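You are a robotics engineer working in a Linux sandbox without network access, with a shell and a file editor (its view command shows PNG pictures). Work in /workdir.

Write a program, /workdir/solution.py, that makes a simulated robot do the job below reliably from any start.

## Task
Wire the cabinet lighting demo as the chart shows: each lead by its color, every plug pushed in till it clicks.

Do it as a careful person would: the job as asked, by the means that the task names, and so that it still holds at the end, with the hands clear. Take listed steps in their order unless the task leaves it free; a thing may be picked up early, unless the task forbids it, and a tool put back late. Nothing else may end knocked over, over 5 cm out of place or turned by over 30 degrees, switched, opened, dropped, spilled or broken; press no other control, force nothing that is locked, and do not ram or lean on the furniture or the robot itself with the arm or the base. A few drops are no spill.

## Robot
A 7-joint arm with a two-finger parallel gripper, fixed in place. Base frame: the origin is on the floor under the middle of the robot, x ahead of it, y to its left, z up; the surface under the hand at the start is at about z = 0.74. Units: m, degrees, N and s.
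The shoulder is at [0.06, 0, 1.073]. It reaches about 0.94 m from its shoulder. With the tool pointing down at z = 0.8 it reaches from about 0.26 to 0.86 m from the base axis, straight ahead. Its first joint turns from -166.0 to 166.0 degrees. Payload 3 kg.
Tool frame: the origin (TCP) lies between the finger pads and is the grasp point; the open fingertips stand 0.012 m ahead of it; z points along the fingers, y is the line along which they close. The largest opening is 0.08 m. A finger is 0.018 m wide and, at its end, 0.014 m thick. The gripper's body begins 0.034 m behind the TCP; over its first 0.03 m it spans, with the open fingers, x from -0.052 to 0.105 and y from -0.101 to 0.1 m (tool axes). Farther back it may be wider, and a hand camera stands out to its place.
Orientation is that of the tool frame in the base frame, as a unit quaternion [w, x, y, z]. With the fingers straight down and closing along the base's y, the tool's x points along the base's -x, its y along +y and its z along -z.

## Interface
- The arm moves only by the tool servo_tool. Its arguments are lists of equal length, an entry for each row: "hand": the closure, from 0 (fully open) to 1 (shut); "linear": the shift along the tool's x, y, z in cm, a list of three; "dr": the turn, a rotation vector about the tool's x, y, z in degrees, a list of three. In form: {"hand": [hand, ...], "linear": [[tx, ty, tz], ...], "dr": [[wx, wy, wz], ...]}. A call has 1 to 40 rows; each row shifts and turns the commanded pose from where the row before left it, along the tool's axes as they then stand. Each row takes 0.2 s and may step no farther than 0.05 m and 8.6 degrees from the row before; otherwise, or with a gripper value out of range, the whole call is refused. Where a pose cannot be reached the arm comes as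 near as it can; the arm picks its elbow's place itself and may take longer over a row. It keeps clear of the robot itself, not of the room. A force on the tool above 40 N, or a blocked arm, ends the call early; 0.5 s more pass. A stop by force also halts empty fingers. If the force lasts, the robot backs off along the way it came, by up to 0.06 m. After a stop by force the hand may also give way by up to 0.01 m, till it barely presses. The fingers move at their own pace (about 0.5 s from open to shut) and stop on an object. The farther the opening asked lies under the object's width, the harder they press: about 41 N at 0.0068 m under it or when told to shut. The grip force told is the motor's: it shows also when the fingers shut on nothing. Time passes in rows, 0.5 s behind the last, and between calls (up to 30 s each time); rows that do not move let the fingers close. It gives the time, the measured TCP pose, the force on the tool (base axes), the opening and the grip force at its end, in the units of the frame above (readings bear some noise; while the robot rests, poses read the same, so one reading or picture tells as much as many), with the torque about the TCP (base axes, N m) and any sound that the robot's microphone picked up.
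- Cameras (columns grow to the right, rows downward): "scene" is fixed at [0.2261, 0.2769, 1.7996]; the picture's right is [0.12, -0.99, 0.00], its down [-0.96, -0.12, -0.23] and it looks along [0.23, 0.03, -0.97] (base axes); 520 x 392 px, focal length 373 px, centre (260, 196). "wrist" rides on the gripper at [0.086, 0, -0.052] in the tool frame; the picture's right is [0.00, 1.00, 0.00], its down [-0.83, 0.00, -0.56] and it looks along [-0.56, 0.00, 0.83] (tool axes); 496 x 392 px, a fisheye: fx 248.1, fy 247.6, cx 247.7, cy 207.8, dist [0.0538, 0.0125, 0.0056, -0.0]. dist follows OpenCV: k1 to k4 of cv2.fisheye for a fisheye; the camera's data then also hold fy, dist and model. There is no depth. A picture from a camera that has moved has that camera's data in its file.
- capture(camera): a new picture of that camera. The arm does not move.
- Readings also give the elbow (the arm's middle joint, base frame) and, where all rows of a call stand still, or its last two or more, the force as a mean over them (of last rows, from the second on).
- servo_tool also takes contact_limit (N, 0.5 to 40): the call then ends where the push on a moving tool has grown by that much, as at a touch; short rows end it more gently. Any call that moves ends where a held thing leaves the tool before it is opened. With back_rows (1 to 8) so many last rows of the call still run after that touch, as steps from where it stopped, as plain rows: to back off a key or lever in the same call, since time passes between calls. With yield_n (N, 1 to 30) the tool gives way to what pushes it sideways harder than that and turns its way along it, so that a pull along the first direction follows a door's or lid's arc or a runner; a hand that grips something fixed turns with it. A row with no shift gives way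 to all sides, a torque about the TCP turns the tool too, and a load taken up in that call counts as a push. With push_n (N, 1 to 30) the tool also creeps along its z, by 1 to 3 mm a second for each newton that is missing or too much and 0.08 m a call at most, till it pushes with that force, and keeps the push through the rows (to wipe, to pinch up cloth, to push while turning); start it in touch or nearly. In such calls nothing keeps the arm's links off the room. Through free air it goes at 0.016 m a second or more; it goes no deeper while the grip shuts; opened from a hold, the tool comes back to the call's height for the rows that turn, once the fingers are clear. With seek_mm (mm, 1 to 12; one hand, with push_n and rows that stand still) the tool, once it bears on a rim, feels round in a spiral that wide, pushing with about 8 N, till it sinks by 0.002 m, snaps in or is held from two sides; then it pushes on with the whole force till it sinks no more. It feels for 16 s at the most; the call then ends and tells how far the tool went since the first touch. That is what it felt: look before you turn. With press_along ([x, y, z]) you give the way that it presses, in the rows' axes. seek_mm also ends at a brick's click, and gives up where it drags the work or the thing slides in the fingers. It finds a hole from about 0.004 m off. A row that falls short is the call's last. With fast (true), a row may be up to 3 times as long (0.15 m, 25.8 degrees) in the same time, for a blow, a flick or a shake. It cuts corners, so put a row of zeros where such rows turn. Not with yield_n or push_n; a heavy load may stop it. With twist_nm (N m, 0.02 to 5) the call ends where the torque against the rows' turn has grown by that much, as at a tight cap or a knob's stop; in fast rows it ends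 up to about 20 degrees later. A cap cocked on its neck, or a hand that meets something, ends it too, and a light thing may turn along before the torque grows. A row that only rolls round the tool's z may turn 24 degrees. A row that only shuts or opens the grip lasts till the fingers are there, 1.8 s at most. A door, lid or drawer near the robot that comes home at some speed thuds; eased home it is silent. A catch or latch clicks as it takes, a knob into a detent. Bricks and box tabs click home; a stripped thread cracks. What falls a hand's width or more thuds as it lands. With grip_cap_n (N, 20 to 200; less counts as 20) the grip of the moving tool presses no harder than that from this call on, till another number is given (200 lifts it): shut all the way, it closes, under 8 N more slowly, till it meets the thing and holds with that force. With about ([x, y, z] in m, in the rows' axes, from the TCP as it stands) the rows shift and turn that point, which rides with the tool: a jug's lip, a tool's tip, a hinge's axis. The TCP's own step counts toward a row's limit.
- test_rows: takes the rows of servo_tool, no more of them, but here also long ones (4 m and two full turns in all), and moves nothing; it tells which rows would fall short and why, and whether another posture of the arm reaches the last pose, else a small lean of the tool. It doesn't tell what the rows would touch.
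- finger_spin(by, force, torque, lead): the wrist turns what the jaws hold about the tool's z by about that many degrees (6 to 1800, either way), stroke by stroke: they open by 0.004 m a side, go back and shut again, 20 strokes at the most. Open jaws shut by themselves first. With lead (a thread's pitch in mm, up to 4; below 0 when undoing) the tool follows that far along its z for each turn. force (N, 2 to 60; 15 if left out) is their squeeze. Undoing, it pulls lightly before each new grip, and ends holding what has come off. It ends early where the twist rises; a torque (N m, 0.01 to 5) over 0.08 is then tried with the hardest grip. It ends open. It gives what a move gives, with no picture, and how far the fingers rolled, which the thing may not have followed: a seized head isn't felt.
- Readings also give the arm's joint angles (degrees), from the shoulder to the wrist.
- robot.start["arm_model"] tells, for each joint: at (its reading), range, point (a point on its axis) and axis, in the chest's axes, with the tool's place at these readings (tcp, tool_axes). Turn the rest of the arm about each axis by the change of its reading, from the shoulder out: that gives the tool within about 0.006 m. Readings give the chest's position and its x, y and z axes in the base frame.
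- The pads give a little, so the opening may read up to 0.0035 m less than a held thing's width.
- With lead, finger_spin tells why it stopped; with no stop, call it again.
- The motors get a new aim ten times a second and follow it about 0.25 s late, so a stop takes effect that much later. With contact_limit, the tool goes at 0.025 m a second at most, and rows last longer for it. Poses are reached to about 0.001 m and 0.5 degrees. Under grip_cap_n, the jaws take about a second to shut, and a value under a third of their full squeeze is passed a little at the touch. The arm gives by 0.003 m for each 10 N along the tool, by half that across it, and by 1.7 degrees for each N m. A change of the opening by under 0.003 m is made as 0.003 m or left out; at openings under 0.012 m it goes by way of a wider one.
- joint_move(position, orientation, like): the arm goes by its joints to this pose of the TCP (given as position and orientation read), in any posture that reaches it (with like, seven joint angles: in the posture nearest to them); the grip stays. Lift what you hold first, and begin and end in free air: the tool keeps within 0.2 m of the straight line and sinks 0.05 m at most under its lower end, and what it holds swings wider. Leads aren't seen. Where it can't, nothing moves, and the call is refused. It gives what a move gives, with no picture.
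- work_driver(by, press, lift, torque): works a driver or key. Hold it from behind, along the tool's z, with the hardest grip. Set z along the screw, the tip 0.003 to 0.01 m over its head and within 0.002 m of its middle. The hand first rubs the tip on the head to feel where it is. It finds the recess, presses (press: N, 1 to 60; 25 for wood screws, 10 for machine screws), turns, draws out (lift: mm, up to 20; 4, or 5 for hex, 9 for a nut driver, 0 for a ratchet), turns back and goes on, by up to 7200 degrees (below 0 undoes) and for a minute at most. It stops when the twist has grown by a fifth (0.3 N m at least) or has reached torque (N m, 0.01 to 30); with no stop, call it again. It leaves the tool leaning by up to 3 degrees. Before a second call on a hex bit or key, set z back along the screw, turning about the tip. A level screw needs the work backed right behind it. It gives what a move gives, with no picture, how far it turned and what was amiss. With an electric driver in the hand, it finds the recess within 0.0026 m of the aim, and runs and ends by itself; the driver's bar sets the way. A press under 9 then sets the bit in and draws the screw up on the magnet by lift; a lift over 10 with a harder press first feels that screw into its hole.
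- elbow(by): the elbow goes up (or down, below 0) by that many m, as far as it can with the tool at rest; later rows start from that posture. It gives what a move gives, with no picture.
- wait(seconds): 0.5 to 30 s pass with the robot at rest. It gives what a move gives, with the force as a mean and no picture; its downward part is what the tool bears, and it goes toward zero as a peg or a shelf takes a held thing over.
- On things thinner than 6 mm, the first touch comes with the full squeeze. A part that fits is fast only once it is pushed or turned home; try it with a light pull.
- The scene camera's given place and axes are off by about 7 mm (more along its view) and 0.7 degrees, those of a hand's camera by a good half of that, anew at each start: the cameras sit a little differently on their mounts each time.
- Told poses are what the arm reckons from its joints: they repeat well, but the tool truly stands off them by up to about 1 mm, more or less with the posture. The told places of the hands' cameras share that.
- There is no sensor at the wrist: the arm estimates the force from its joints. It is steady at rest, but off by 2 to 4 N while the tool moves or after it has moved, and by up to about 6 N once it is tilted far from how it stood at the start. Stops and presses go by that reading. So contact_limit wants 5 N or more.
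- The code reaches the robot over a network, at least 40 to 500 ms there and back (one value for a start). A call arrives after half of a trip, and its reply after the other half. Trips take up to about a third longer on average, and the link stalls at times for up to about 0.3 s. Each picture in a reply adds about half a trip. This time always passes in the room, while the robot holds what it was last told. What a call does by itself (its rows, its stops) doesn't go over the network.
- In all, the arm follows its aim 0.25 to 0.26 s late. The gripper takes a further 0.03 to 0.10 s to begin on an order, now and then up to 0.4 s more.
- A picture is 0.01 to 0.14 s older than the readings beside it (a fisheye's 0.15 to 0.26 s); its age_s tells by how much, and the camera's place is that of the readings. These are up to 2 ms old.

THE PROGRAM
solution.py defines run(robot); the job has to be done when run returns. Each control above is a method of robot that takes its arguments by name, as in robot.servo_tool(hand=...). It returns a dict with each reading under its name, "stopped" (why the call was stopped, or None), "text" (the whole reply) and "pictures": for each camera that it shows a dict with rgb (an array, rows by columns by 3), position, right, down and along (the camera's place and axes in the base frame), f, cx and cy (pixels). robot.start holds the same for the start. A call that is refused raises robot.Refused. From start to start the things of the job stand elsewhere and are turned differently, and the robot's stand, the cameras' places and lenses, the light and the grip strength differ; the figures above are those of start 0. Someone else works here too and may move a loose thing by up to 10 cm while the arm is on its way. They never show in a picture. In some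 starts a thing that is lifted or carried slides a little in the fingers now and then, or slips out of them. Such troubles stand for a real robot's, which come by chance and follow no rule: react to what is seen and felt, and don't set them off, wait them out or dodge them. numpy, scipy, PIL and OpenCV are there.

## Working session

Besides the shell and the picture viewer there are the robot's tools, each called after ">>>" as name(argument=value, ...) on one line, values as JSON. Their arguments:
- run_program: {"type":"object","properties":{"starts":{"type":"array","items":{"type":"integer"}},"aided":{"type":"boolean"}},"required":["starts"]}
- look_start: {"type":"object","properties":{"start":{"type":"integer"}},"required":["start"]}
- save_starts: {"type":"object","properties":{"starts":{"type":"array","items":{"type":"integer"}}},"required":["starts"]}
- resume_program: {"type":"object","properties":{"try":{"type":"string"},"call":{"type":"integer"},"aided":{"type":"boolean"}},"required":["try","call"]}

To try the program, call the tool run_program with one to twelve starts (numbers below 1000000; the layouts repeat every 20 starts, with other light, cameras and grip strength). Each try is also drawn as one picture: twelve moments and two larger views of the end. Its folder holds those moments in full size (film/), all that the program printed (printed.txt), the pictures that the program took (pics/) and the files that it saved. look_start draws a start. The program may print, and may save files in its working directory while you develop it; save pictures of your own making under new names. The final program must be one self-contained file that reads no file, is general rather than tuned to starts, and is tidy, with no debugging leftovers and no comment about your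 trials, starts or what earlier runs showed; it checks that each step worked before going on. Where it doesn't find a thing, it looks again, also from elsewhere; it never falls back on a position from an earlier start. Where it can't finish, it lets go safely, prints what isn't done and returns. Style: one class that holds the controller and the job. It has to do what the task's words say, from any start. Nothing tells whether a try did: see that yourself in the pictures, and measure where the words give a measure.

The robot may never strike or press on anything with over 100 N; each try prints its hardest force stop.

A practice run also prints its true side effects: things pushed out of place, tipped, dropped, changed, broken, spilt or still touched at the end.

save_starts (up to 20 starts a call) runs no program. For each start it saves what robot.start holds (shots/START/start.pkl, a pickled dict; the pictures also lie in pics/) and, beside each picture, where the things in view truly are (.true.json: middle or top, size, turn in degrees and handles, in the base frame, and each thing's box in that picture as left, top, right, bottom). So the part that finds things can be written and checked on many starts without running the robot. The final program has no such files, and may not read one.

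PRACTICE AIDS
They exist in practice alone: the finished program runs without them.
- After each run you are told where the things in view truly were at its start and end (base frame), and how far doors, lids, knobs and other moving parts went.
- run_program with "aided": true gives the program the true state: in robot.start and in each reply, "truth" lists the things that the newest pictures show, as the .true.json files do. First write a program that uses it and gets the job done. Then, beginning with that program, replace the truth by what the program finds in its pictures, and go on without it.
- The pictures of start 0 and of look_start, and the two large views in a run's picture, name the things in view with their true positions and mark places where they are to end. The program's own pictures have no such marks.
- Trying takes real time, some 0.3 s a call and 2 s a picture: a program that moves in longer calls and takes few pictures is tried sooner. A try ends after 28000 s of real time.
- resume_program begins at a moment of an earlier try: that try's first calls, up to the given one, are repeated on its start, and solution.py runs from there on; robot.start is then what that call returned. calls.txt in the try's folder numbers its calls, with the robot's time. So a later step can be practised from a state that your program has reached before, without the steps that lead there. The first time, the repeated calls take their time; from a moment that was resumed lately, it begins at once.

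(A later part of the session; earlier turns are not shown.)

>>> run_program(starts=[2007,2027,2017,2037,2026,2046,2030,2024,2019,2014,2016,2021])

```text
start 2007: the program ran to its end; ended at 812 s after 540 calls; force stops 0; side effects: none; picture: runs/047_start2007/film.png
truly, at the start (base frame, m): purple lead middle [0.313, 0.391, 0.743]; purple plug middle [0.359, 0.51, 0.746], turned -31.0 degrees; purple plug middle [0.413, 0.434, 0.746], turned -42.0 degrees; yellow lead middle [0.234, 0.597, 0.743]; yellow plug middle [0.322, 0.674, 0.746], turned -69.0 degrees; yellow plug middle [0.351, 0.599, 0.746], turned -69.0 degrees; orange lead middle [0.398, 0.339, 0.743]; orange plug middle [0.463, 0.431, 0.746], turned -52.0 degrees; orange plug middle [0.512, 0.372, 0.746], turned -57.0 degrees; red lead middle [0.787, 0.026, 0.743]; red plug middle [0.774, 0.142, 0.746], turned -14.0 degrees; red plug middle [0.852, 0.122, 0.746], turned -14.0 degrees; green lead middle [0.514, 0.32, 0.743]; green plug middle [0.593, 0.411, 0.746], turned -65.0 degrees; green plug middle [0.626, 0.338, 0.746], turned -65.0 degrees; blue lead middle [0.607, 0.068, 0.742]
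truly, at the end (base frame, m): purple lead middle [0.411, 0.514, 0.753]; purple plug middle [0.393, 0.661, 0.77], turned -44.0 degrees; purple plug middle [0.559, 0.496, 0.77], turned -45.0 degrees; yellow lead middle [0.415, 0.487, 0.755]; yellow plug middle [0.46, 0.594, 0.77], turned -45.0 degrees; yellow plug middle [0.526, 0.529, 0.77], turned -45.0 degrees; orange lead middle [0.55, 0.353, 0.753]; orange plug middle [0.592, 0.462, 0.77], turned -45.0 degrees; orange plug middle [0.657, 0.397, 0.769], turned -45.0 degrees; red lead middle [0.712, 0.215, 0.758]; red plug middle [0.689, 0.366, 0.77], turned -45.0 degrees; red plug middle [0.863, 0.191, 0.77], turned -45.0 degrees; green lead middle [0.75, 0.18, 0.758]; green plug middle [0.72, 0.335, 0.77], turned -45.0 degrees; green plug middle [0.902, 0.152, 0.77], turned -45.0 degrees; blue lead middle [0.718, 0.186, 0.752]
All twelve plugs clicked in as the chart shows and are still home.

start 2027: the program ran to its end; ended at 824 s after 537 calls; force stops 0; side effects: none; picture: runs/047_start2027/film.png
truly, at the start (base frame, m): purple lead middle [0.313, 0.391, 0.743]; purple plug middle [0.359, 0.51, 0.746], turned -31.0 degrees; purple plug middle [0.413, 0.434, 0.746], turned -42.0 degrees; yellow lead middle [0.234, 0.597, 0.743]; yellow plug middle [0.322, 0.674, 0.746], turned -69.0 degrees; yellow plug middle [0.351, 0.599, 0.746], turned -69.0 degrees; orange lead middle [0.398, 0.339, 0.743]; orange plug middle [0.463, 0.431, 0.746], turned -52.0 degrees; orange plug middle [0.512, 0.372, 0.746], turned -57.0 degrees; red lead middle [0.787, 0.026, 0.743]; red plug middle [0.774, 0.142, 0.746], turned -14.0 degrees; red plug middle [0.852, 0.122, 0.746], turned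 -14.0 degrees; green lead middle [0.514, 0.32, 0.743]; green plug middle [0.593, 0.411, 0.746], turned -65.0 degrees; green plug middle [0.626, 0.338, 0.746], turned -65.0 degrees; blue lead middle [0.607, 0.068, 0.742]
truly, at the end (base frame, m): purple lead middle [0.41, 0.513, 0.755]; purple plug middle [0.393, 0.661, 0.77], turned -45.0 degrees; purple plug middle [0.559, 0.495, 0.77], turned -45.0 degrees; yellow lead middle [0.415, 0.487, 0.755]; yellow plug middle [0.46, 0.595, 0.77], turned -45.0 degrees; yellow plug middle [0.526, 0.529, 0.77], turned -45.0 degrees; orange lead middle [0.548, 0.354, 0.755]; orange plug middle [0.592, 0.462, 0.77], turned -44.0 degrees; orange plug middle [0.657, 0.397, 0.77], turned -45.0 degrees; red lead middle [0.711, 0.216, 0.758]; red plug middle [0.689, 0.366, 0.77], turned -45.0 degrees; red plug middle [0.863, 0.191, 0.771], turned -45.0 degrees; green lead middle [0.749, 0.181, 0.758]; green plug middle [0.72, 0.335, 0.77], turned -45.0 degrees; green plug middle [0.902, 0.152, 0.77], turned -45.0 degrees; blue lead middle [0.718, 0.186, 0.753]
All twelve plugs clicked in as the chart shows and are still home.

start 2017: the program ran to its end; ended at 774 s after 512 calls; force stops 0; side effects: none; picture: runs/047_start2017/film.png
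truly, at the start (base frame, m): purple lead middle [0.274, 0.485, 0.744]; purple plug middle [0.357, 0.568, 0.746], turned -68.0 degrees; purple plug middle [0.387, 0.494, 0.746], turned -68.0 degrees; yellow lead middle [0.185, 0.422, 0.742]; yellow plug middle [0.231, 0.529, 0.746], turned -43.0 degrees; yellow plug middle [0.289, 0.474, 0.746], turned -43.0 degrees; orange lead middle [0.376, 0.305, 0.744]; orange plug middle [0.424, 0.412, 0.746], turned -48.0 degrees; orange plug middle [0.481, 0.354, 0.746], turned -46.0 degrees; red lead middle [0.585, 0.082, 0.744]; red plug middle [0.69, 0.134, 0.746], turned -84.0 degrees; red plug middle [0.699, 0.054, 0.746], turned -83.0 degrees; green lead middle [0.412, 0.326, 0.743]; green plug middle [0.486, 0.419, 0.746], turned -59.0 degrees; green plug middle [0.523, 0.348, 0.746], turned -54.0 degrees; blue lead middle [0.546, 0.082, 0.742]
truly, at the end (base frame, m): purple lead middle [0.342, 0.512, 0.754]; purple plug middle [0.322, 0.662, 0.77], turned -45.0 degrees; purple plug middle [0.488, 0.496, 0.77], turned -45.0 degrees; yellow lead middle [0.344, 0.487, 0.755]; yellow plug middle [0.389, 0.594, 0.77], turned -45.0 degrees; yellow plug middle [0.455, 0.529, 0.77], turned -45.0 degrees; orange lead middle [0.477, 0.354, 0.755]; orange plug middle [0.522, 0.462, 0.77], turned -45.0 degrees; orange plug middle [0.587, 0.397, 0.77], turned -45.0 degrees; red lead middle [0.64, 0.217, 0.758]; red plug middle [0.618, 0.366, 0.77], turned -45.0 degrees; red plug middle [0.792, 0.191, 0.77], turned -45.0 degrees; green lead middle [0.678, 0.182, 0.758]; green plug middle [0.649, 0.335, 0.77], turned -45.0 degrees; green plug middle [0.831, 0.152, 0.77], turned -45.0 degrees; blue lead middle [0.643, 0.19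, 0.753]
All twelve plugs clicked in as the chart shows and are still home.

start 2037: the program ran to its end; ended at 1045 s after 555 calls; force stops 0; side effects: none; picture: runs/047_start2037/film.png
truly, at the start (base frame, m): purple lead middle [0.274, 0.485, 0.744]; purple plug middle [0.357, 0.568, 0.746], turned -68.0 degrees; purple plug middle [0.387, 0.494, 0.746], turned -68.0 degrees; yellow lead middle [0.185, 0.422, 0.742]; yellow plug middle [0.231, 0.529, 0.746], turned -43.0 degrees; yellow plug middle [0.289, 0.474, 0.746], turned -43.0 degrees; orange lead middle [0.376, 0.305, 0.744]; orange plug middle [0.424, 0.412, 0.746], turned -48.0 degrees; orange plug middle [0.481, 0.354, 0.746], turned -46.0 degrees; red lead middle [0.585, 0.082, 0.744]; red plug middle [0.69, 0.134, 0.746], turned -84.0 degrees; red plug middle [0.699, 0.054, 0.746], turned -83.0 degrees; green lead middle [0.412, 0.326, 0.743]; green plug middle [0.486, 0.419, 0.746], turned -59.0 degrees; green plug middle [0.522, 0.348, 0.746], turned -54.0 degrees; blue lead middle [0.546, 0.082, 0.742]
truly, at the end (base frame, m): purple lead middle [0.342, 0.512, 0.754]; purple plug middle [0.322, 0.662, 0.77], turned -45.0 degrees; purple plug middle [0.488, 0.495, 0.77], turned -45.0 degrees; yellow lead middle [0.344, 0.487, 0.755]; yellow plug middle [0.389, 0.594, 0.77], turned -45.0 degrees; yellow plug middle [0.455, 0.529, 0.77], turned -45.0 degrees; orange lead middle [0.479, 0.352, 0.756]; orange plug middle [0.522, 0.462, 0.77], turned -45.0 degrees; orange plug middle [0.587, 0.397, 0.77], turned -45.0 degrees; red lead middle [0.637, 0.221, 0.758]; red plug middle [0.618, 0.366, 0.77], turned -45.0 degrees; red plug middle [0.792, 0.192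, 0.77], turned -46.0 degrees; green lead middle [0.681, 0.179, 0.759]; green plug middle [0.649, 0.335, 0.77], turned -45.0 degrees; green plug middle [0.831, 0.152, 0.77], turned -45.0 degrees; blue lead middle [0.649, 0.185, 0.752]
All twelve plugs clicked in as the chart shows and are still home.

start 2026: the program ran to its end; ended at 972 s after 671 calls; force stops 0; side effects: none; picture: runs/047_start2026/film.png
truly, at the start (base frame, m): purple lead middle [0.265, 0.493, 0.744]; purple plug middle [0.351, 0.573, 0.746], turned -64.0 degrees; purple plug middle [0.381, 0.499, 0.746], turned -69.0 degrees; yellow lead middle [0.225, 0.583, 0.744]; yellow plug middle [0.227, 0.703, 0.746], turned -19.0 degrees; yellow plug middle [0.299, 0.67, 0.746], turned -23.0 degrees; orange lead middle [0.368, 0.454, 0.743]; orange plug middle [0.442, 0.544, 0.746], turned -60.0 degrees; orange plug middle [0.483, 0.475, 0.746], turned -60.0 degrees; red lead middle [0.635, 0.04, 0.742]; red plug middle [0.684, 0.146, 0.746], turned -45.0 degrees; red plug middle [0.741, 0.09, 0.746], turned -45.0 degrees; green lead middle [0.585, 0.245, 0.743]; green plug middle [0.582, 0.362, 0.746], turned -19.0 degrees; green plug middle [0.658, 0.337, 0.746], turned -18.0 degrees; blue lead middle [0.571, 0.165, 0.744]
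truly, at the end (base frame, m): purple lead middle [0.381, 0.542, 0.754]; purple plug middle [0.358, 0.696, 0.77], turned -41.0 degrees; purple plug middle [0.524, 0.531, 0.77], turned -45.0 degrees; yellow lead middle [0.38, 0.522, 0.755]; yellow plug middle [0.425, 0.63, 0.77], turned -45.0 degrees; yellow plug middle [0.49, 0.564, 0.77], turned -45.0 degrees; orange lead middle [0.512, 0.391, 0.755]; orange plug middle [0.557, 0.498, 0.77], turned -45.0 degrees; orange plug middle [0.622, 0.432, 0.77], turned -45.0 degrees; red lead middle [0.674, 0.253, 0.755]; red plug middle [0.653, 0.401, 0.77], turned -45.0 degrees; red plug middle [0.828, 0.227, 0.77], turned -46.0 degrees; green lead middle [0.716, 0.216, 0.758]; green plug middle [0.684, 0.37, 0.77], turned -45.0 degrees; green plug middle [0.867, 0.187, 0.771], turned -44.0 degrees; blue lead middle [0.683, 0.221, 0.753]
All twelve plugs clicked in as the chart shows and are still home.

start 2046: the program ran to its end; ended at 1148 s after 554 calls; force stops 0; side effects: none; picture: runs/047_start2046/film.png
truly, at the start (base frame, m): purple lead middle [0.265, 0.493, 0.744]; purple plug middle [0.351, 0.573, 0.746], turned -64.0 degrees; purple plug middle [0.381, 0.499, 0.746], turned -69.0 degrees; yellow lead middle [0.225, 0.583, 0.744]; yellow plug middle [0.227, 0.703, 0.746], turned -19.0 degrees; yellow plug middle [0.299, 0.67, 0.746], turned -23.0 degrees; orange lead middle [0.368, 0.454, 0.743]; orange plug middle [0.442, 0.544, 0.746], turned -60.0 degrees; orange plug middle [0.483, 0.475, 0.746], turned -60.0 degrees; red lead middle [0.635, 0.04, 0.742]; red plug middle [0.684, 0.146, 0.746], turned -45.0 degrees; red plug middle [0.741, 0.09, 0.746], turned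 -45.0 degrees; green lead middle [0.585, 0.245, 0.743]; green plug middle [0.582, 0.362, 0.746], turned -19.0 degrees; green plug middle [0.658, 0.337, 0.746], turned -18.0 degrees; blue lead middle [0.571, 0.165, 0.744]
truly, at the end (base frame, m): purple lead middle [0.375, 0.547, 0.754]; purple plug middle [0.358, 0.696, 0.77], turned -42.0 degrees; purple plug middle [0.524, 0.531, 0.77], turned -46.0 degrees; yellow lead middle [0.379, 0.523, 0.755]; yellow plug middle [0.425, 0.63, 0.77], turned -45.0 degrees; yellow plug middle [0.491, 0.564, 0.77], turned -45.0 degrees; orange lead middle [0.512, 0.39, 0.755]; orange plug middle [0.557, 0.498, 0.77], turned -45.0 degrees; orange plug middle [0.622, 0.432, 0.77], turned -45.0 degrees; red lead middle [0.674, 0.253, 0.755]; red plug middle [0.653, 0.401, 0.77], turned -45.0 degrees; red plug middle [0.827, 0.227, 0.77], turned -47.0 degrees; green lead middle [0.717, 0.216, 0.757]; green plug middle [0.684, 0.37, 0.77], turned -45.0 degrees; green plug middle [0.867, 0.187, 0.77], turned -43.0 degrees; blue lead middle [0.682, 0.222, 0.753]
All twelve plugs clicked in as the chart shows and are still home.

start 2030: the program ran to its end; ended at 802 s after 493 calls; force stops 0; side effects: none; picture: runs/047_start2030/film.png
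truly, at the start (base frame, m): purple lead middle [0.336, 0.35, 0.743]; purple plug middle [0.383, 0.457, 0.746], turned -44.0 degrees; purple plug middle [0.44, 0.402, 0.746], turned -44.0 degrees; yellow lead middle [0.272, 0.508, 0.743]; yellow plug middle [0.338, 0.604, 0.746], turned -55.0 degrees; yellow plug middle [0.384, 0.538, 0.746], turned -55.0 degrees; orange lead middle [0.425, 0.26, 0.743]; orange plug middle [0.478, 0.364, 0.746], turned -47.0 degrees; orange plug middle [0.532, 0.305, 0.746], turned -47.0 degrees; red lead middle [0.667, -0.001, 0.743]; red plug middle [0.766, 0.06, 0.746], turned -78.0 degrees; red plug middle [0.783, -0.018, 0.746], turned -78.0 degrees; green lead middle [0.542, 0.121, 0.744]; green plug middle [0.562, 0.236, 0.746], turned -30.0 degrees; green plug middle [0.631, 0.196, 0.746], turned -32.0 degrees; blue lead middle [0.578, 0.144, 0.743]
truly, at the end (base frame, m): purple lead middle [0.41, 0.443, 0.755]; purple plug middle [0.393, 0.591, 0.77], turned -45.0 degrees; purple plug middle [0.559, 0.425, 0.77], turned -45.0 degrees; yellow lead middle [0.415, 0.416, 0.755]; yellow plug middle [0.46, 0.524, 0.77], turned -45.0 degrees; yellow plug middle [0.526, 0.458, 0.77], turned -45.0 degrees; orange lead middle [0.551, 0.281, 0.755]; orange plug middle [0.592, 0.391, 0.77], turned -45.0 degrees; orange plug middle [0.657, 0.326, 0.77], turned -45.0 degrees; red lead middle [0.71, 0.149, 0.76]; red plug middle [0.689, 0.295, 0.77], turned -45.0 degrees; red plug middle [0.863, 0.121, 0.77], turned -45.0 degrees; green lead middle [0.749, 0.111, 0.754]; green plug middle [0.72, 0.264, 0.77], turned -45.0 degrees; green plug middle [0.902, 0.082, 0.77], turned -46.0 degrees; blue lead middle [0.711, 0.122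, 0.754]
All twelve plugs clicked in as the chart shows and are still home.

start 2024: the program ran to its end; ended at 892 s after 517 calls; force stops 0; side effects: none; picture: runs/047_start2024/film.png
truly, at the start (base frame, m): purple lead middle [0.352, 0.385, 0.743]; purple plug middle [0.398, 0.49, 0.746], turned -42.0 degrees; purple plug middle [0.459, 0.438, 0.746], turned -45.0 degrees; yellow lead middle [0.243, 0.357, 0.741]; yellow plug middle [0.252, 0.474, 0.746], turned -23.0 degrees; yellow plug middle [0.33, 0.435, 0.748], turned -29.0 degrees; orange lead middle [0.429, 0.256, 0.744]; orange plug middle [0.51, 0.343, 0.746], turned -63.0 degrees; orange plug middle [0.544, 0.269, 0.746], turned -62.0 degrees; red lead middle [0.73, -0.076, 0.743]; red plug middle [0.785, 0.026, 0.746], turned -48.0 degrees; red plug middle [0.838, -0.033, 0.746], turned -48.0 degrees; green lead middle [0.517, 0.236, 0.743]; green plug middle [0.599, 0.318, 0.746], turned -65.0 degrees; green plug middle [0.633, 0.245, 0.746], turned -65.0 degrees; blue lead middle [0.566, 0.072, 0.743]
truly, at the end (base frame, m): purple lead middle [0.41, 0.442, 0.759]; purple plug middle [0.393, 0.591, 0.77], turned -45.0 degrees; purple plug middle [0.559, 0.424, 0.771], turned -44.0 degrees; yellow lead middle [0.416, 0.416, 0.754]; yellow plug middle [0.46, 0.524, 0.77], turned -45.0 degrees; yellow plug middle [0.526, 0.458, 0.77], turned -45.0 degrees; orange lead middle [0.55, 0.282, 0.755]; orange plug middle [0.592, 0.392, 0.77], turned -45.0 degrees; orange plug middle [0.657, 0.326, 0.77], turned -45.0 degrees; red lead middle [0.708, 0.147, 0.758]; red plug middle [0.689, 0.295, 0.77], turned -44.0 degrees; red plug middle [0.862, 0.121, 0.77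], turned -48.0 degrees; green lead middle [0.745, 0.114, 0.757]; green plug middle [0.72, 0.264, 0.77], turned -45.0 degrees; green plug middle [0.901, 0.082, 0.77], turned -47.0 degrees; blue lead middle [0.718, 0.116, 0.753]
All twelve plugs clicked in as the chart shows and are still home.

start 2019: the program ran to its end; ended at 1262 s after 687 calls; force stops 0; side effects: none; picture: runs/047_start2019/film.png
truly, at the start (base frame, m): purple lead middle [0.26, 0.33, 0.743]; purple plug middle [0.344, 0.411, 0.746], turned -66.0 degrees; purple plug middle [0.377, 0.338, 0.746], turned -66.0 degrees; yellow lead middle [0.137, 0.391, 0.742]; yellow plug middle [0.231, 0.46, 0.746], turned -74.0 degrees; yellow plug middle [0.253, 0.383, 0.746], turned -74.0 degrees; orange lead middle [0.41, 0.2, 0.743]; orange plug middle [0.438, 0.313, 0.746], turned -34.0 degrees; orange plug middle [0.504, 0.269, 0.746], turned -34.0 degrees; red lead middle [0.795, -0.092, 0.743]; red plug middle [0.786, 0.024, 0.746], turned -16.0 degrees; red plug middle [0.863, 0.003, 0.746], turned -15.0 degrees; green lead middle [0.55, 0.15, 0.743]; green plug middle [0.584, 0.261, 0.746], turned -37.0 degrees; green plug middle [0.648, 0.213, 0.746], turned -37.0 degrees; blue lead middle [0.603, 0.041, 0.743]
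truly, at the end (base frame, m): purple lead middle [0.375, 0.406, 0.759]; purple plug middle [0.358, 0.556, 0.77], turned -45.0 degrees; purple plug middle [0.524, 0.389, 0.77], turned -45.0 degrees; yellow lead middle [0.382, 0.379, 0.754]; yellow plug middle [0.425, 0.488, 0.77], turned -45.0 degrees; yellow plug middle [0.491, 0.423, 0.77], turned -45.0 degrees; orange lead middle [0.512, 0.249, 0.755]; orange plug middle [0.557, 0.356, 0.77], turned -45.0 degrees; orange plug middle [0.622, 0.291, 0.77], turned -45.0 degrees; red lead middle [0.675, 0.11, 0.758]; red plug middle [0.653, 0.26, 0.77], turned -45.0 degrees; red plug middle [0.828, 0.085, 0.77], turned -45.0 degrees; green lead middle [0.713, 0.076, 0.757]; green plug middle [0.685, 0.228, 0.77], turned -43.0 degrees; green plug middle [0.867, 0.046, 0.769], turned -45.0 degrees; blue lead middle [0.679, 0.084, 0.752]
All twelve plugs clicked in as the chart shows and are still home.

start 2014: the program ran to its end; ended at 881 s after 459 calls; force stops 0; side effects: none; picture: runs/047_start2014/film.png
truly, at the start (base frame, m): purple lead middle [0.27, 0.396, 0.743]; purple plug middle [0.335, 0.503, 0.746], turned -69.0 degrees; purple plug middle [0.364, 0.428, 0.746], turned -69.0 degrees; yellow lead middle [0.179, 0.384, 0.743]; yellow plug middle [0.177, 0.501, 0.746], turned -19.0 degrees; yellow plug middle [0.252, 0.475, 0.746], turned -19.0 degrees; orange lead middle [0.416, 0.246, 0.743]; orange plug middle [0.422, 0.363, 0.746], turned -23.0 degrees; orange plug middle [0.496, 0.331, 0.746], turned -23.0 degrees; red lead middle [0.729, -0.045, 0.743]; red plug middle [0.78, 0.06, 0.746], turned -46.0 degrees; red plug middle [0.836, 0.002, 0.746], turned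 -46.0 degrees; green lead middle [0.521, 0.179, 0.743]; green plug middle [0.57, 0.285, 0.746], turned -45.0 degrees; green plug middle [0.627, 0.229, 0.746], turned -45.0 degrees; blue lead middle [0.616, 0.071, 0.743]
truly, at the end (base frame, m): purple lead middle [0.348, 0.438, 0.755]; purple plug middle [0.322, 0.591, 0.77], turned -45.0 degrees; purple plug middle [0.488, 0.425, 0.77], turned -45.0 degrees; yellow lead middle [0.345, 0.416, 0.755]; yellow plug middle [0.389, 0.524, 0.77], turned -45.0 degrees; yellow plug middle [0.455, 0.458, 0.77], turned -45.0 degrees; orange lead middle [0.476, 0.285, 0.756]; orange plug middle [0.522, 0.392, 0.77], turned -45.0 degrees; orange plug middle [0.587, 0.326, 0.77], turned -45.0 degrees; red lead middle [0.64, 0.144, 0.759]; red plug middle [0.618, 0.295, 0.77], turned -45.0 degrees; red plug middle [0.792, 0.121, 0.771], turned -46.0 degrees; green lead middle [0.677, 0.111, 0.758]; green plug middle [0.649, 0.264, 0.77], turned -45.0 degrees; green plug middle [0.831, 0.082, 0.77], turned -45.0 degrees; blue lead middle [0.643, 0.119, 0.753]
All twelve plugs clicked in as the chart shows and are still home.

start 2016: the program ran to its end; ended at 848 s after 488 calls; force stops 0; side effects: none; picture: runs/047_start2016/film.png
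truly, at the start (base frame, m): purple lead middle [0.365, 0.255, 0.743]; purple plug middle [0.419, 0.357, 0.746], turned -52.0 degrees; purple plug middle [0.474, 0.3, 0.746], turned -50.0 degrees; yellow lead middle [0.273, 0.485, 0.743]; yellow plug middle [0.288, 0.601, 0.746], turned -27.0 degrees; yellow plug middle [0.359, 0.564, 0.746], turned -27.0 degrees; orange lead middle [0.416, 0.283, 0.743]; orange plug middle [0.499, 0.365, 0.746], turned -66.0 degrees; orange plug middle [0.531, 0.29, 0.746], turned -62.0 degrees; red lead middle [0.808, -0.045, 0.743]; red plug middle [0.799, 0.071, 0.746], turned -16.0 degrees; red plug middle [0.876, 0.05, 0.746], turned -16.0 degrees; green lead middle [0.555, 0.231, 0.743]; green plug middle [0.622, 0.326, 0.746], turned -56.0 degrees; green plug middle [0.668, 0.26, 0.746], turned -56.0 degrees; blue lead middle [0.618, 0.066, 0.743]
truly, at the end (base frame, m): purple lead middle [0.411, 0.442, 0.754]; purple plug middle [0.393, 0.591, 0.77], turned -45.0 degrees; purple plug middle [0.559, 0.425, 0.77], turned -45.0 degrees; yellow lead middle [0.416, 0.416, 0.756]; yellow plug middle [0.46, 0.524, 0.77], turned -45.0 degrees; yellow plug middle [0.526, 0.458, 0.77], turned -45.0 degrees; orange lead middle [0.547, 0.284, 0.755]; orange plug middle [0.592, 0.392, 0.77], turned -45.0 degrees; orange plug middle [0.657, 0.326, 0.77], turned -45.0 degrees; red lead middle [0.712, 0.144, 0.757]; red plug middle [0.689, 0.295, 0.77], turned -45.0 degrees; red plug middle [0.863, 0.121, 0.77], turned -45.0 degrees; green lead middle [0.749, 0.111, 0.757]; green plug middle [0.72, 0.264, 0.77], turned -45.0 degrees; green plug middle [0.902, 0.082, 0.77], turned -44.0 degrees; blue lead middle [0.713, 0.12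, 0.752]
All twelve plugs clicked in as the chart shows and are still home.

start 2021: the program ran to its end; ended at 769 s after 481 calls; force stops 0; side effects: none; picture: runs/047_start2021/film.png
truly, at the start (base frame, m): purple lead middle [0.226, 0.387, 0.743]; purple plug middle [0.266, 0.497, 0.746], turned -40.0 degrees; purple plug middle [0.327, 0.446, 0.746], turned -40.0 degrees; yellow lead middle [0.144, 0.545, 0.743]; yellow plug middle [0.206, 0.644, 0.746], turned -52.0 degrees; yellow plug middle [0.255, 0.581, 0.746], turned -52.0 degrees; orange lead middle [0.376, 0.298, 0.743]; orange plug middle [0.428, 0.403, 0.746], turned -46.0 degrees; orange plug middle [0.483, 0.345, 0.746], turned -46.0 degrees; red lead middle [0.655, 0.051, 0.743]; red plug middle [0.725, 0.144, 0.746], turned -57.0 degrees; red plug middle [0.768, 0.077, 0.746], turned -57.0 degrees; green lead middle [0.464, 0.224, 0.743]; green plug middle [0.51, 0.331, 0.746], turned -43.0 degrees; green plug middle [0.568, 0.276, 0.746], turned -43.0 degrees; blue lead middle [0.431, 0.099, 0.742]
truly, at the end (base frame, m): purple lead middle [0.304, 0.478, 0.754]; purple plug middle [0.287, 0.626, 0.77], turned -45.0 degrees; purple plug middle [0.453, 0.46, 0.77], turned -45.0 degrees; yellow lead middle [0.309, 0.452, 0.755]; yellow plug middle [0.354, 0.559, 0.77], turned -45.0 degrees; yellow plug middle [0.42, 0.493, 0.77], turned -45.0 degrees; orange lead middle [0.441, 0.32, 0.755]; orange plug middle [0.486, 0.427, 0.77], turned -45.0 degrees; orange plug middle [0.551, 0.362, 0.77], turned -45.0 degrees; red lead middle [0.605, 0.18, 0.758]; red plug middle [0.583, 0.331, 0.77], turned -45.0 degrees; red plug middle [0.756, 0.156, 0.771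], turned -47.0 degrees; green lead middle [0.643, 0.146, 0.758]; green plug middle [0.614, 0.3, 0.77], turned -45.0 degrees; green plug middle [0.796, 0.117, 0.77], turned -45.0 degrees; blue lead middle [0.608, 0.154, 0.753]
All twelve plugs clicked in as the chart shows and are still home.
```

```bash
cd /workdir; dev/sum.sh 047 16
```

```text
== 047_start2007 real 1017 cpu 20 tows 2 rakes 0 asides 2 pushes 10 seeks 4 OK
 STOP t166 row 7: F chg aske w 0.0112 F [1.9, 0.4, 1.3] [ 0.735 -0.027 0.041]
 STOP t297 row 6: F chg aske w 0.0112 F [1.3, 0.0, 1.0] [ 0.069 -0.03 0.039]
 hover v39 [ 8. -0.3 -0.5] [ 0. 1. -3.] fit 0.65
 STOP t416 row 8: F chg aske w 0.0112 F [1.8, 0.5, 1.5] [ 0.258 -0.027 0.039]
 STOP t524 row 11: F chg ask w 0.0162 F [1.1, -0.2, 4.3] [ 0.436 -0.201 0.015]
*** Trying again: the fingers met something on their way down.
 STOP t688 row 9: F chg aske w 0.0112 F [1.8, 0.6, 0.3] [ 0.789 -0.032 0.039]
 seat 5 v79 [ 0.3 -1.2 -0.2] b1 fit 0.87 rel 1.63
 push [-0.7 11.3 -0.3] -> [-0.4 11.5 -0.1] 2.4s [ -6. -16. 3.] NO SNAP
 seat 5 v87 [-0.1 -1.3 -0.2] b0 fit 0.86 rel 1.68
 push [-0.1 8.7 -0.2] -> [-0.5 9.1 -0.4] 2.8s [-1. 0. 2.] NO SNAP
== 047_start2014 real 888 cpu 17 tows 1 rakes 0 asides 3 pushes 11 seeks 1 OK
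 STOP t409 row 7: F chg aske w 0.0109 F [0.1, -0.2, 1.4] [ 0.734 -0.027 0.041]
== 047_start2016 real 909 cpu 19 tows 2 rakes 0 asides 3 pushes 11 seeks 1 OK
 STOP t751 row 8: F chg aske w 0.0112 F [-1.5, -0.6, 1.3] [ 0.166 -0.029 0.04 ]
== 047_start2017 real 933 cpu 20 tows 3 rakes 0 asides 4 pushes 12 seeks 0 OK
== 047_start2019 real 1201 cpu 24 tows 5 rakes 0 asides 3 pushes 12 seeks 3 OK
 STOP t246 row 8: F chg aske w 0.0112 F [-0.7, -0.3, 0.8] [ 0.533 -0.028 0.04 ]
 STOP t424 row 6: F chg aske w 0.0111 F [0.8, -0.1, 0.8] [ 0.736 -0.038 0.042]
 tow snag 0.000 None
 STOP t669 row 3: F chg aske w 0.0113 F [-1.1, -0.7, 3.2] [ 0.235 -0.104 0.023]
 STOP t767 row 7: F chg aske w 0.0112 F [-0.6, -0.6, 1.9] [ 0.259 -0.028 0.04 ]
 seat 11 v89 [-0.4 -1.7 -0.3] b-0 fit 0.77 rel 2.51
 seat 11 v90 [-0.4 -1.6 -0.3] b-0 fit 0.81 rel 2.36
 push [-0.5 8.4 -0.3] -> [ 0.6 9.6 -0.3] 3.5s [-0. -1. 3.] NO SNAP
 seat 11 v91 [-0.4 -0.7 -0.3] b-1 fit 0.78 rel 1.53
 seat 11 v92 [-0.4 -0.7 -0.3] b-1 fit 0.78 rel 1.51
 push [ 0.5 10. 0.1] -> [ 0.6 10.1 -0.2] 3.0s [-1. -1. 0.] NO SNAP
 seat 11 v117 [-0.3 -0.8 -0.3] b-1 fit 0.81 rel 1.62
 seat 11 v118 [-0.4 -1. -0.3] b-0 fit 0.87 rel 1.83
 push [ 0. 8.9 -0.4] -> [ 1. 9.2 -0.3] 3.6s [-2. -1. 3.] NO SNAP
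  ... 14
== 047_start2021 real 861 cpu 18 tows 2 rakes 0 asides 3 pushes 12 seeks 1 OK
 STOP t436 row 7: F chg aske w 0.0112 F [0.7, 0.8, 0.4] [ 0.734 -0.028 0.04 ]
 seek [0.3 0.9 0.4] -> [0.1 6.3 1.5] 17.2s [ 0. -6. -1.] NO SNAP
== 047_start2024 real 1015 cpu 22 tows 4 rakes 0 asides 3 pushes 10 seeks 2 OK
 STOP t382 row 7: F chg aske w 0.011 F [-0.7, 0.4, -0.2] [ 0.734 -0.028 0.039]
 STOP t835 row 8: F chg aske w 0.011 F [-0.5, 1.0, 0.9] [ 0.304 -0.028 0.039]
== 047_start2026 real 1162 cpu 30 tows 10 rakes 0 asides 3 pushes 12 seeks 1 OK
 STOP t371 row 7: F chg aske w 0.0112 F [1.4, 0.1, 4.6] [ 0.79 -0.028 0.039]
 tow snag 0.000 None
 take (0.050 -0.068 b69 f0.91 s1.00) v68 -> None cord 40 {'purple': 76} None
 STOP t675 row 10: F chg ask w 0.016 F [1.0, -1.8, 5.9] [ 0.173 -0.143 0.016]
*** Trying again: the fingers met something on their way down.
 take (0.049 -0.068 b68 f0.87 s1.00) v71 -> None cord 40 {'purple': 76} None
 STOP t696 row 11: F chg ask w 0.02 F [0.7, -2.3, 3.9] [ 0.123 -0.102 0.016]
*** Trying again: the fingers met something on their way down.
 take (0.049 -0.068 b68 f0.87 s1.00) v74 -> None cord 40 {'purple': 68} None
 STOP t719 row 10: F chg ask w 0.016 F [-0.2, -4.0, 3.5] [ 0.155 -0.127 0.016]
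*** Trying again: the fingers met something on their way down.
 take (0.049 -0.068 b68 f0.87 s1.00) v77 -> None cord 40 {'purple': 68} None
 STOP t743 row 11: F chg ask w 0.016 F [3.2, -1.8, 3.8] [ 0.142 -0.117 0.016]
*** Trying again: the fingers met something on their way down.
 take (0.050 -0.068 b68 f0.87 s1.00) v80 -> None cord 40 {'purple': 68} None
 hover v83 [-0.1 1.2 0.1] [-4. 2. -2.] fit 0.44
  ... 17
== 047_start2027 real 1036 cpu 21 tows 4 rakes 0 asides 3 pushes 11 seeks 1 OK
 STOP t159 row 6: F chg aske w 0.0112 F [-1.9, 0.7, 0.4] [ 0.733 -0.029 0.041]
 hover v39 [3.6 0.3 2.6] [-3. 1. -4.] fit 0.41
 STOP t431 row 1: F chg aske w 0.0112 F [1.6, -0.2, 0.1] [ 0.359 -0.136 0.017]
*** Trying again: the orange plug did not come free.
== 047_start2030 real 899 cpu 18 tows 3 rakes 0 asides 3 pushes 12 seeks 0 OK
 hold v29 d [1.6 0.1 3.2] [0. 3. 0.1] fit 0.59 w 0.0109 F [-1. -0. 1.]
== 047_start2037 real 1114 cpu 21 tows 5 rakes 0 asides 2 pushes 10 seeks 3 OK
 STOP t155 row 8: F chg aske w 0.0112 F [-1.1, -1.1, 1.7] [ 0.575 -0.028 0.039]
 STOP t205 row 7: F chg aske w 0.0112 F [-3.3, 0.6, 2.3] [ 0.734 -0.027 0.041]
 STOP t658 row 7: F chg aske w 0.0112 F [0.0, 0.0, 2.8] [ 0.351 -0.026 0.039]
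 push [-0. 10.2 0. ] -> [ 0. 10.5 -0. ] 2.9s [ -7. -18. 5.] NO SNAP
== 047_start2046 real 1157 cpu 24 tows 7 rakes 0 asides 3 pushes 12 seeks 1 OK
 hold v20 d [-0. 2.7 -0.4] [-0.2 -0.9 0. ] fit 0.79 w 0.0112 F [-2. 1. -1.]
 hold v25 d [ 0.8 2.7 -0.1] [-0.1 0.1 -0. ] fit 0.80 w 0.0112 F [-3. -0. -1.]
 hold v29 d [1.1 2.8 2.3] [-0.1 2. -0.2] fit 0.83 w 0.0112 F [-1. -0. -3.]
 hold v36 d [-0.8 2.8 1.7] [-0.2 -1.3 -0.2] fit 0.88 w 0.0112 F [-2. -2. -1.]
 hold v41 d [0.8 2.8 1.5] [-0.1 4.9 0.2] fit 0.62 w 0.0109 F [-1. -0. -1.]
 STOP t486 row 7: F chg aske w 0.0109 F [-1.4, -0.8, 0.0] [ 0.793 -0.039 0.038]
 seek [ 0.3 -1.1 0.2] -> [ 0.9 3.3 -0.1] 17.6s [-2. -9. -0.] NO SNAP
 hold v45 d [ 0.9 2.7 -0.7] [ 0.1 -0.8 -0.2] fit 0.87 w 0.0112 F [-2. -2. -1.]
 hold v50 d [1.1 2.8 0.7] [-0.2 3.2 -0.2] fit 0.85 w 0.0112 F [-1. -1. -1.]
 hold v60 d [ 0.3 2.9 -0.2] [-0.1 0.2 0.1] fit 0.89 w 0.0112 F [-1. -1. -1.]
 hold v64 d [0.7 2.7 1.8] [-0.2 -0.3 0.1] fit 0.89 w 0.0112 F [-1. -2. -2.]
 hold v74 d [-0.9 2.8 0.2] [-0.1 1.3 0.1] fit 0.89 w 0.0112 F [-2. 0. -1.]
 hold v78 d [0.4 2.9 0.5] [-0.1 1.7 -0.2] fit 0.90 w 0.0112 F [-1. -1. -3.]
  ... 13
```

```bash
cd /workdir && grep -n -A14 "seat 5 v79" runs/047_start2007/log.txt | cut -c1-150; grep -n -A14 "seat 5 v87" runs/047_start2007/log.txt | cut -c1-150; echo; grep -n "seat 11" -A4 runs/047_start2019/log.txt | cut -c1-150
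```

```text
139: seat 5 v79 [ 0.3 -1.2 -0.2] b1 fit 0.87 rel 1.63
140- seat 4 v80 [ 0.1  0.3 -0.1] b0 fit 0.88 rel 0.19
141- seat 3 v81 [ 0.   0.7 -0.1] b-1 fit 0.88 rel 0.30
142- seat 2 v82 [ 0.   0.6 -0.2] b1 fit 0.88 rel -0.19
143- seat 1 v83 [ 0.   0.4 -0.2] b0 fit 0.88 rel -0.29
144- seat 0 v84 [0.3 0.6 0. ] b1 fit 0.88 rel -0.10
145- seat 10 v85 [-0.5  1.3 -0.2] b-1 fit 0.88 rel 0.49
146- take (0.734 -0.013 b-1 f0.88 s0.00) v85 -> 10 cord 34 {} clut 98 tilt 25 back 13 sw 0 op 19
147-  shut w11.2 h40.8
148-  nose
149-  push [-0.7 11.3 -0.3] -> [-0.4 11.5 -0.1] 2.4s [ -6. -16.   3.] NO SNAP
150- seat 10 v86 [-0.3  1.8 -0.2] b0 fit 0.88 rel -0.05
151- seat 5 v87 [-0.1 -1.3 -0.2] b0 fit 0.86 rel 1.68
152- take (0.444 -0.015 b0 f0.86 s0.00) v87 -> 5 cord 34 {} clut 60 tilt 15 back 5 sw 0 op 26
153-  shut w11.2 h39.9
151: seat 5 v87 [-0.1 -1.3 -0.2] b0 fit 0.86 rel 1.68
152- take (0.444 -0.015 b0 f0.86 s0.00) v87 -> 5 cord 34 {} clut 60 tilt 15 back 5 sw 0 op 26
153-  shut w11.2 h39.9
154-  STOP t767 row 10: the force on the tool changed by as much as was ask w 0.0112 F [-0.2, 0.7, 1.6] [ 0.443 -0.019  0.04 ]
155-  push [-0.1  8.7 -0.2] -> [-0.5  9.1 -0.4] 2.8s [-1.  0.  2.] NO SNAP
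156- seat 5 v88 [-0.2 -0.4 -0.2] b0 fit 0.86 rel 0.82
157- seat 11 v89 [-0.2  1.4 -0.4] b-1 fit 0.71 rel -0.58
158- seat 10 v90 [ 0.1  1.5 -0.2] b-0 fit 0.87 rel 0.29
159- seat 9 v91 [-0.1  0.7 -0.4] b-0 fit 0.78 rel 0.08
160- seat 8 v92 [-0.1  0.4 -0.2] b0 fit 0.88 rel 0.23
161- seat 7 v93 [ 0.   0.3 -0. ] b0 fit 0.87 rel 0.15
162- seat 6 v94 [0.2 0.9 0.1] b1 fit 0.88 rel 0.56
163- seat 5 v95 [ 0.1 -0.4 -0.2] b0 fit 0.86 rel 0.84
164- seat 4 v96 [ 0.2  0.7 -0.2] b0 fit 0.88 rel -0.22
165- seat 3 v97 [-0.1  0.5 -0.1] b-0 fit 0.86 rel 0.49

44: seat 11 v32 [ 0.   0.8 -0.3] b0 fit 0.81 rel -1.39
45-RED t317 v33 (0.748 -0.087 b30 f0.70 s0.85) (0.818 -0.048 b29 f0.91 s1.00)
46- take (0.748 -0.087 b30 f0.70 s0.85) v33 -> None cord 27 {'green': 20} clut 194 tilt 15 back 5 sw 0 op 19
47- tow snag 0.000 ('3.3 op16', array([ 0.765, -0.117,  0.013]), array([ 0.022, -0.039,  0.003]), array([ 0.771, -0.126,  0.006]))
48-  TOW
--
157: seat 11 v89 [-0.4 -1.7 -0.3] b-0 fit 0.77 rel 2.51
158: seat 11 v90 [-0.4 -1.6 -0.3] b-0 fit 0.81 rel 2.36
159- take (0.790 -0.016 b-0 f0.81 s0.00) v90 -> 11 cord 40 {} clut 56 tilt 20 back 13 sw 0 op 26
160-  shut w11.1 h40.0
161-  nose
162-  STOP t1060 row 12: the force on the tool changed by as much as was ask w 0.0111 F [-1.0, -0.7, 2.8] [ 0.791 -0.028  0.04 ]
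--
164: seat 11 v91 [-0.4 -0.7 -0.3] b-1 fit 0.78 rel 1.53
165: seat 11 v92 [-0.4 -0.7 -0.3] b-1 fit 0.78 rel 1.51
166- seat 10 v93 [-0.1  0.9 -0.1] b-0 fit 0.89 rel -0.32
167- seat 9 v94 [-0.1  0.1 -0.3] b-0 fit 0.81 rel 0.56
168- seat 8 v95 [ 0.2  0.4 -0.2] b0 fit 0.87 rel 0.19
169- seat 7 v96 [ 0.4  0.1 -0. ] b2 fit 0.89 rel 0.29
--
194: seat 11 v117 [-0.3 -0.8 -0.3] b-1 fit 0.81 rel 1.62
195: seat 11 v118 [-0.4 -1.  -0.3] b-0 fit 0.87 rel 1.83
196- take (0.790 -0.015 b-0 f0.87 s0.00) v118 -> 11 cord 40 {} clut 54 tilt 20 back 13 sw 0 op 26
197-  shut w11.2 h40.0
198-  nose
199-  STOP t1204 row 12: the force on the tool changed by as much as was ask w 0.0112 F [-2.2, 0.3, 2.8] [ 0.791 -0.028  0.04 ]
--
201: seat 11 v119 [-0.1  0.3 -0.3] b0 fit 0.84 rel 0.53
202: seat 11 v120 [-0.  -0.1 -0.2] b0 fit 0.86 rel 0.89
203- seat 10 v121 [-0.1  0.6 -0.2] b-0 fit 0.89 rel 0.28
204- seat 9 v122 [-0.1  0.5 -0.3] b-0 fit 0.81 rel 0.21
205- seat 8 v123 [-0.   0.4 -0.2] b0 fit 0.90 rel 0.27
206- seat 7 v124 [ 0.5  0.2 -0. ] b1 fit 0.89 rel 0.24
```

```bash
cd /workdir && sed -n '/v62/,/v90/p' runs/047_start2026/log.txt | cut -c1-170 | head -90; cat dev/g2.py
```

```text
  hold v62 d [ 0.9  0.2 -0.2] [ 0.  -0.6  0.2] fit 0.83 w 0.0111 F [ 2. -1.  4.]
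  STOP t618 row 18: the force on the tool changed by as much as was ask w 0.0111 F [-1.4, -3.2, 3.4] [ 0.352 -0.019  0.04 ]
  push [-0.3  3.5 -0.2] -> [-0.1 10.9 -0.3] 4.2s [ 1. -3.  3.] OK
 seat 4 v63 [-0.2  0.7 -0.2] b-0 fit 0.86 rel -1.26
ORANGE t626 v64 (0.424 -0.089 b-7 f0.85 s1.00)
 take (0.424 -0.089 b-7 f0.85 s1.00) v64 -> 5 cord 40 {} clut 0 tilt 15 back 5 sw 0 op 26
  hover v65 [-0.1  0.   0.1] [-0.  3. -0.] fit 0.83
  shut w11.1 h16.7
  hold v66 d [ 0.8  0.2 -0.2] [ 0.1  0.  -0.2] fit 0.80 w 0.0111 F [ 2. -1.  3.]
  STOP t655 row 18: the force on the tool changed by as much as was ask w 0.0111 F [0.7, -3.6, 3.3] [ 0.444 -0.018  0.041]
  push [-0.4  3.7 -0.1] -> [-0.4 11.1 -0.2] 4.3s [ 3. -2.  3.] OK
 seat 5 v67 [-0.1  0.3 -0.1] b1 fit 0.86 rel -0.90
YELLOW t664 v68 (-0.007 -0.117 b59 f0.88 s1.00) (0.050 -0.068 b69 f0.91 s1.00)
 take (0.050 -0.068 b69 f0.91 s1.00) v68 -> None cord 40 {'purple': 76} None
 tow snag 0.076 ('36.8 op16', array([ 0.173, -0.143,  0.013]), array([ 0.134, -0.014,  0.003]), array([ 0.17 , -0.109,  0.006]))
  TOW
  STOP t675 row 10: the force on the tool changed by as much as was ask w 0.016 F [1.0, -1.8, 5.9] [ 0.173 -0.143  0.016]
*** Trying again: the fingers met something on their way down.
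 seat 1 v69 None
 seat 2 v70 None
YELLOW t687 v71 (-0.007 -0.117 b59 f0.87 s1.00) (0.049 -0.068 b68 f0.87 s1.00)
 take (0.049 -0.068 b68 f0.87 s1.00) v71 -> None cord 40 {'purple': 76} None
 tow snag 0.076 ('41.2 op20', array([ 0.123, -0.103,  0.013]), array([ 0.118, -0.023,  0.003]), array([ 0.163, -0.102,  0.006]))
  TOW
  STOP t696 row 11: the force on the tool changed by as much as was ask w 0.02 F [0.7, -2.3, 3.9] [ 0.123 -0.102  0.016]
*** Trying again: the fingers met something on their way down.
 seat 1 v72 None
 seat 2 v73 None
YELLOW t708 v74 (-0.007 -0.117 b59 f0.87 s1.00) (0.049 -0.068 b68 f0.87 s1.00)
 take (0.049 -0.068 b68 f0.87 s1.00) v74 -> None cord 40 {'purple': 68} None
 tow snag 0.068 ('41.8 op16', array([ 0.155, -0.127,  0.013]), array([0.12 , 0.003, 0.003]), array([ 0.157, -0.095,  0.006]))
  TOW
  STOP t719 row 10: the force on the tool changed by as much as was ask w 0.016 F [-0.2, -4.0, 3.5] [ 0.155 -0.127  0.016]
*** Trying again: the fingers met something on their way down.
 seat 1 v75 None
 seat 2 v76 None
YELLOW t732 v77 (-0.007 -0.117 b59 f0.87 s1.00) (0.049 -0.068 b68 f0.87 s1.00)
 take (0.049 -0.068 b68 f0.87 s1.00) v77 -> None cord 40 {'purple': 68} None
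 tow snag 0.068 ('41.9 op16', array([ 0.143, -0.117,  0.013]), array([0.105, 0.004, 0.003]), array([ 0.144, -0.09 ,  0.006]))
  TOW
  STOP t743 row 11: the force on the tool changed by as much as was ask w 0.016 F [3.2, -1.8, 3.8] [ 0.142 -0.117  0.016]
*** Trying again: the fingers met something on their way down.
 seat 1 v78 None
 seat 2 v79 None
YELLOW t755 v80 (-0.007 -0.117 b59 f0.87 s1.00) (0.050 -0.068 b68 f0.87 s1.00)
 take (0.050 -0.068 b68 f0.87 s1.00) v80 -> None cord 40 {'purple': 68} None
 tow snag 0.068 ('50.8 op16', array([ 0.174, -0.143,  0.013]), array([ 0.134, -0.017,  0.003]), array([ 0.17 , -0.111,  0.006]))
  TOW
  STOP t766 row 10: the force on the tool changed by as much as was ask w 0.016 F [0.9, -0.8, 3.1] [ 0.173 -0.143  0.016]
  shut w1.4 h15.8
YELLOW t782 v81 (0.118 -0.155 b71 f0.89 s0.99) (0.175 -0.092 b69 f0.87 s1.00)
 take (0.175 -0.092 b70 f0.87 s1.00) v82 -> None cord 40 {} clut 0 tilt 25 back 5 sw -12 op 31
 aside 0.235
  hover v83 [-0.1  1.2  0.1] [-4.  2. -2.] fit 0.44
  shut w11.2 h17.0
YELLOW t817 v84 (0.121 -0.157 b47 f0.88 s0.99) (0.235 -0.097 b6 f0.90 s1.00)
 take (0.121 -0.157 b49 f0.87 s1.00) v85 -> 1 cord 40 {} clut 0 tilt 15 back 5 sw 0 op 26
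  hover v86 [-0.6  0.5  0.9] [-0.  4. -1.] fit 0.84
  shut w11.1 h16.9
  hold v87 d [ 1.3  0.  -0.6] [-0.  -0.5 -0. ] fit 0.85 w 0.0111 F [ 1. -0.  3.]
  STOP t848 row 10: the force on the tool changed by as much as was ask w 0.0111 F [0.1, -2.8, 3.7] [ 0.165 -0.027  0.04 ]
  push [-0.2  3.3 -0.2] -> [-0.2 10.7 -0.6] 4.4s [  6. -19.   8.] OK
 seat 1 v88 [-0.4  0.1 -0.2] b0 fit 0.86 rel -0.74
YELLOW t860 v89 (0.241 -0.092 b3 f0.87 s1.00)
 take (0.241 -0.092 b3 f0.87 s1.00) v89 -> 2 cord 40 {} clut 0 tilt 15 back 5 sw 0 op 26
  hover v90 [-0.1  0.2 -0. ] [ 1.  2. -1.] fit 0.85
from off import *
import sys
n=int(sys.argv[1]); ims=[]
for a in sys.argv[2:]:
    r,i=a.split(':'); w,v=mk(r,int(i)); im=np.ascontiguousarray(u8(v.rgb)[::-1,::-1]); cv2.putText(im,a,(5,20),0,0.6,(0,255,255),2); ims.append(im)
save('g.png',grid(ims,n))
```

```bash
cd /workdir/dev && python3 g2.py 2 047_start2026:68 047_start2026:71 047_start2026:77 047_start2026:81
```

```text
(no output)
```

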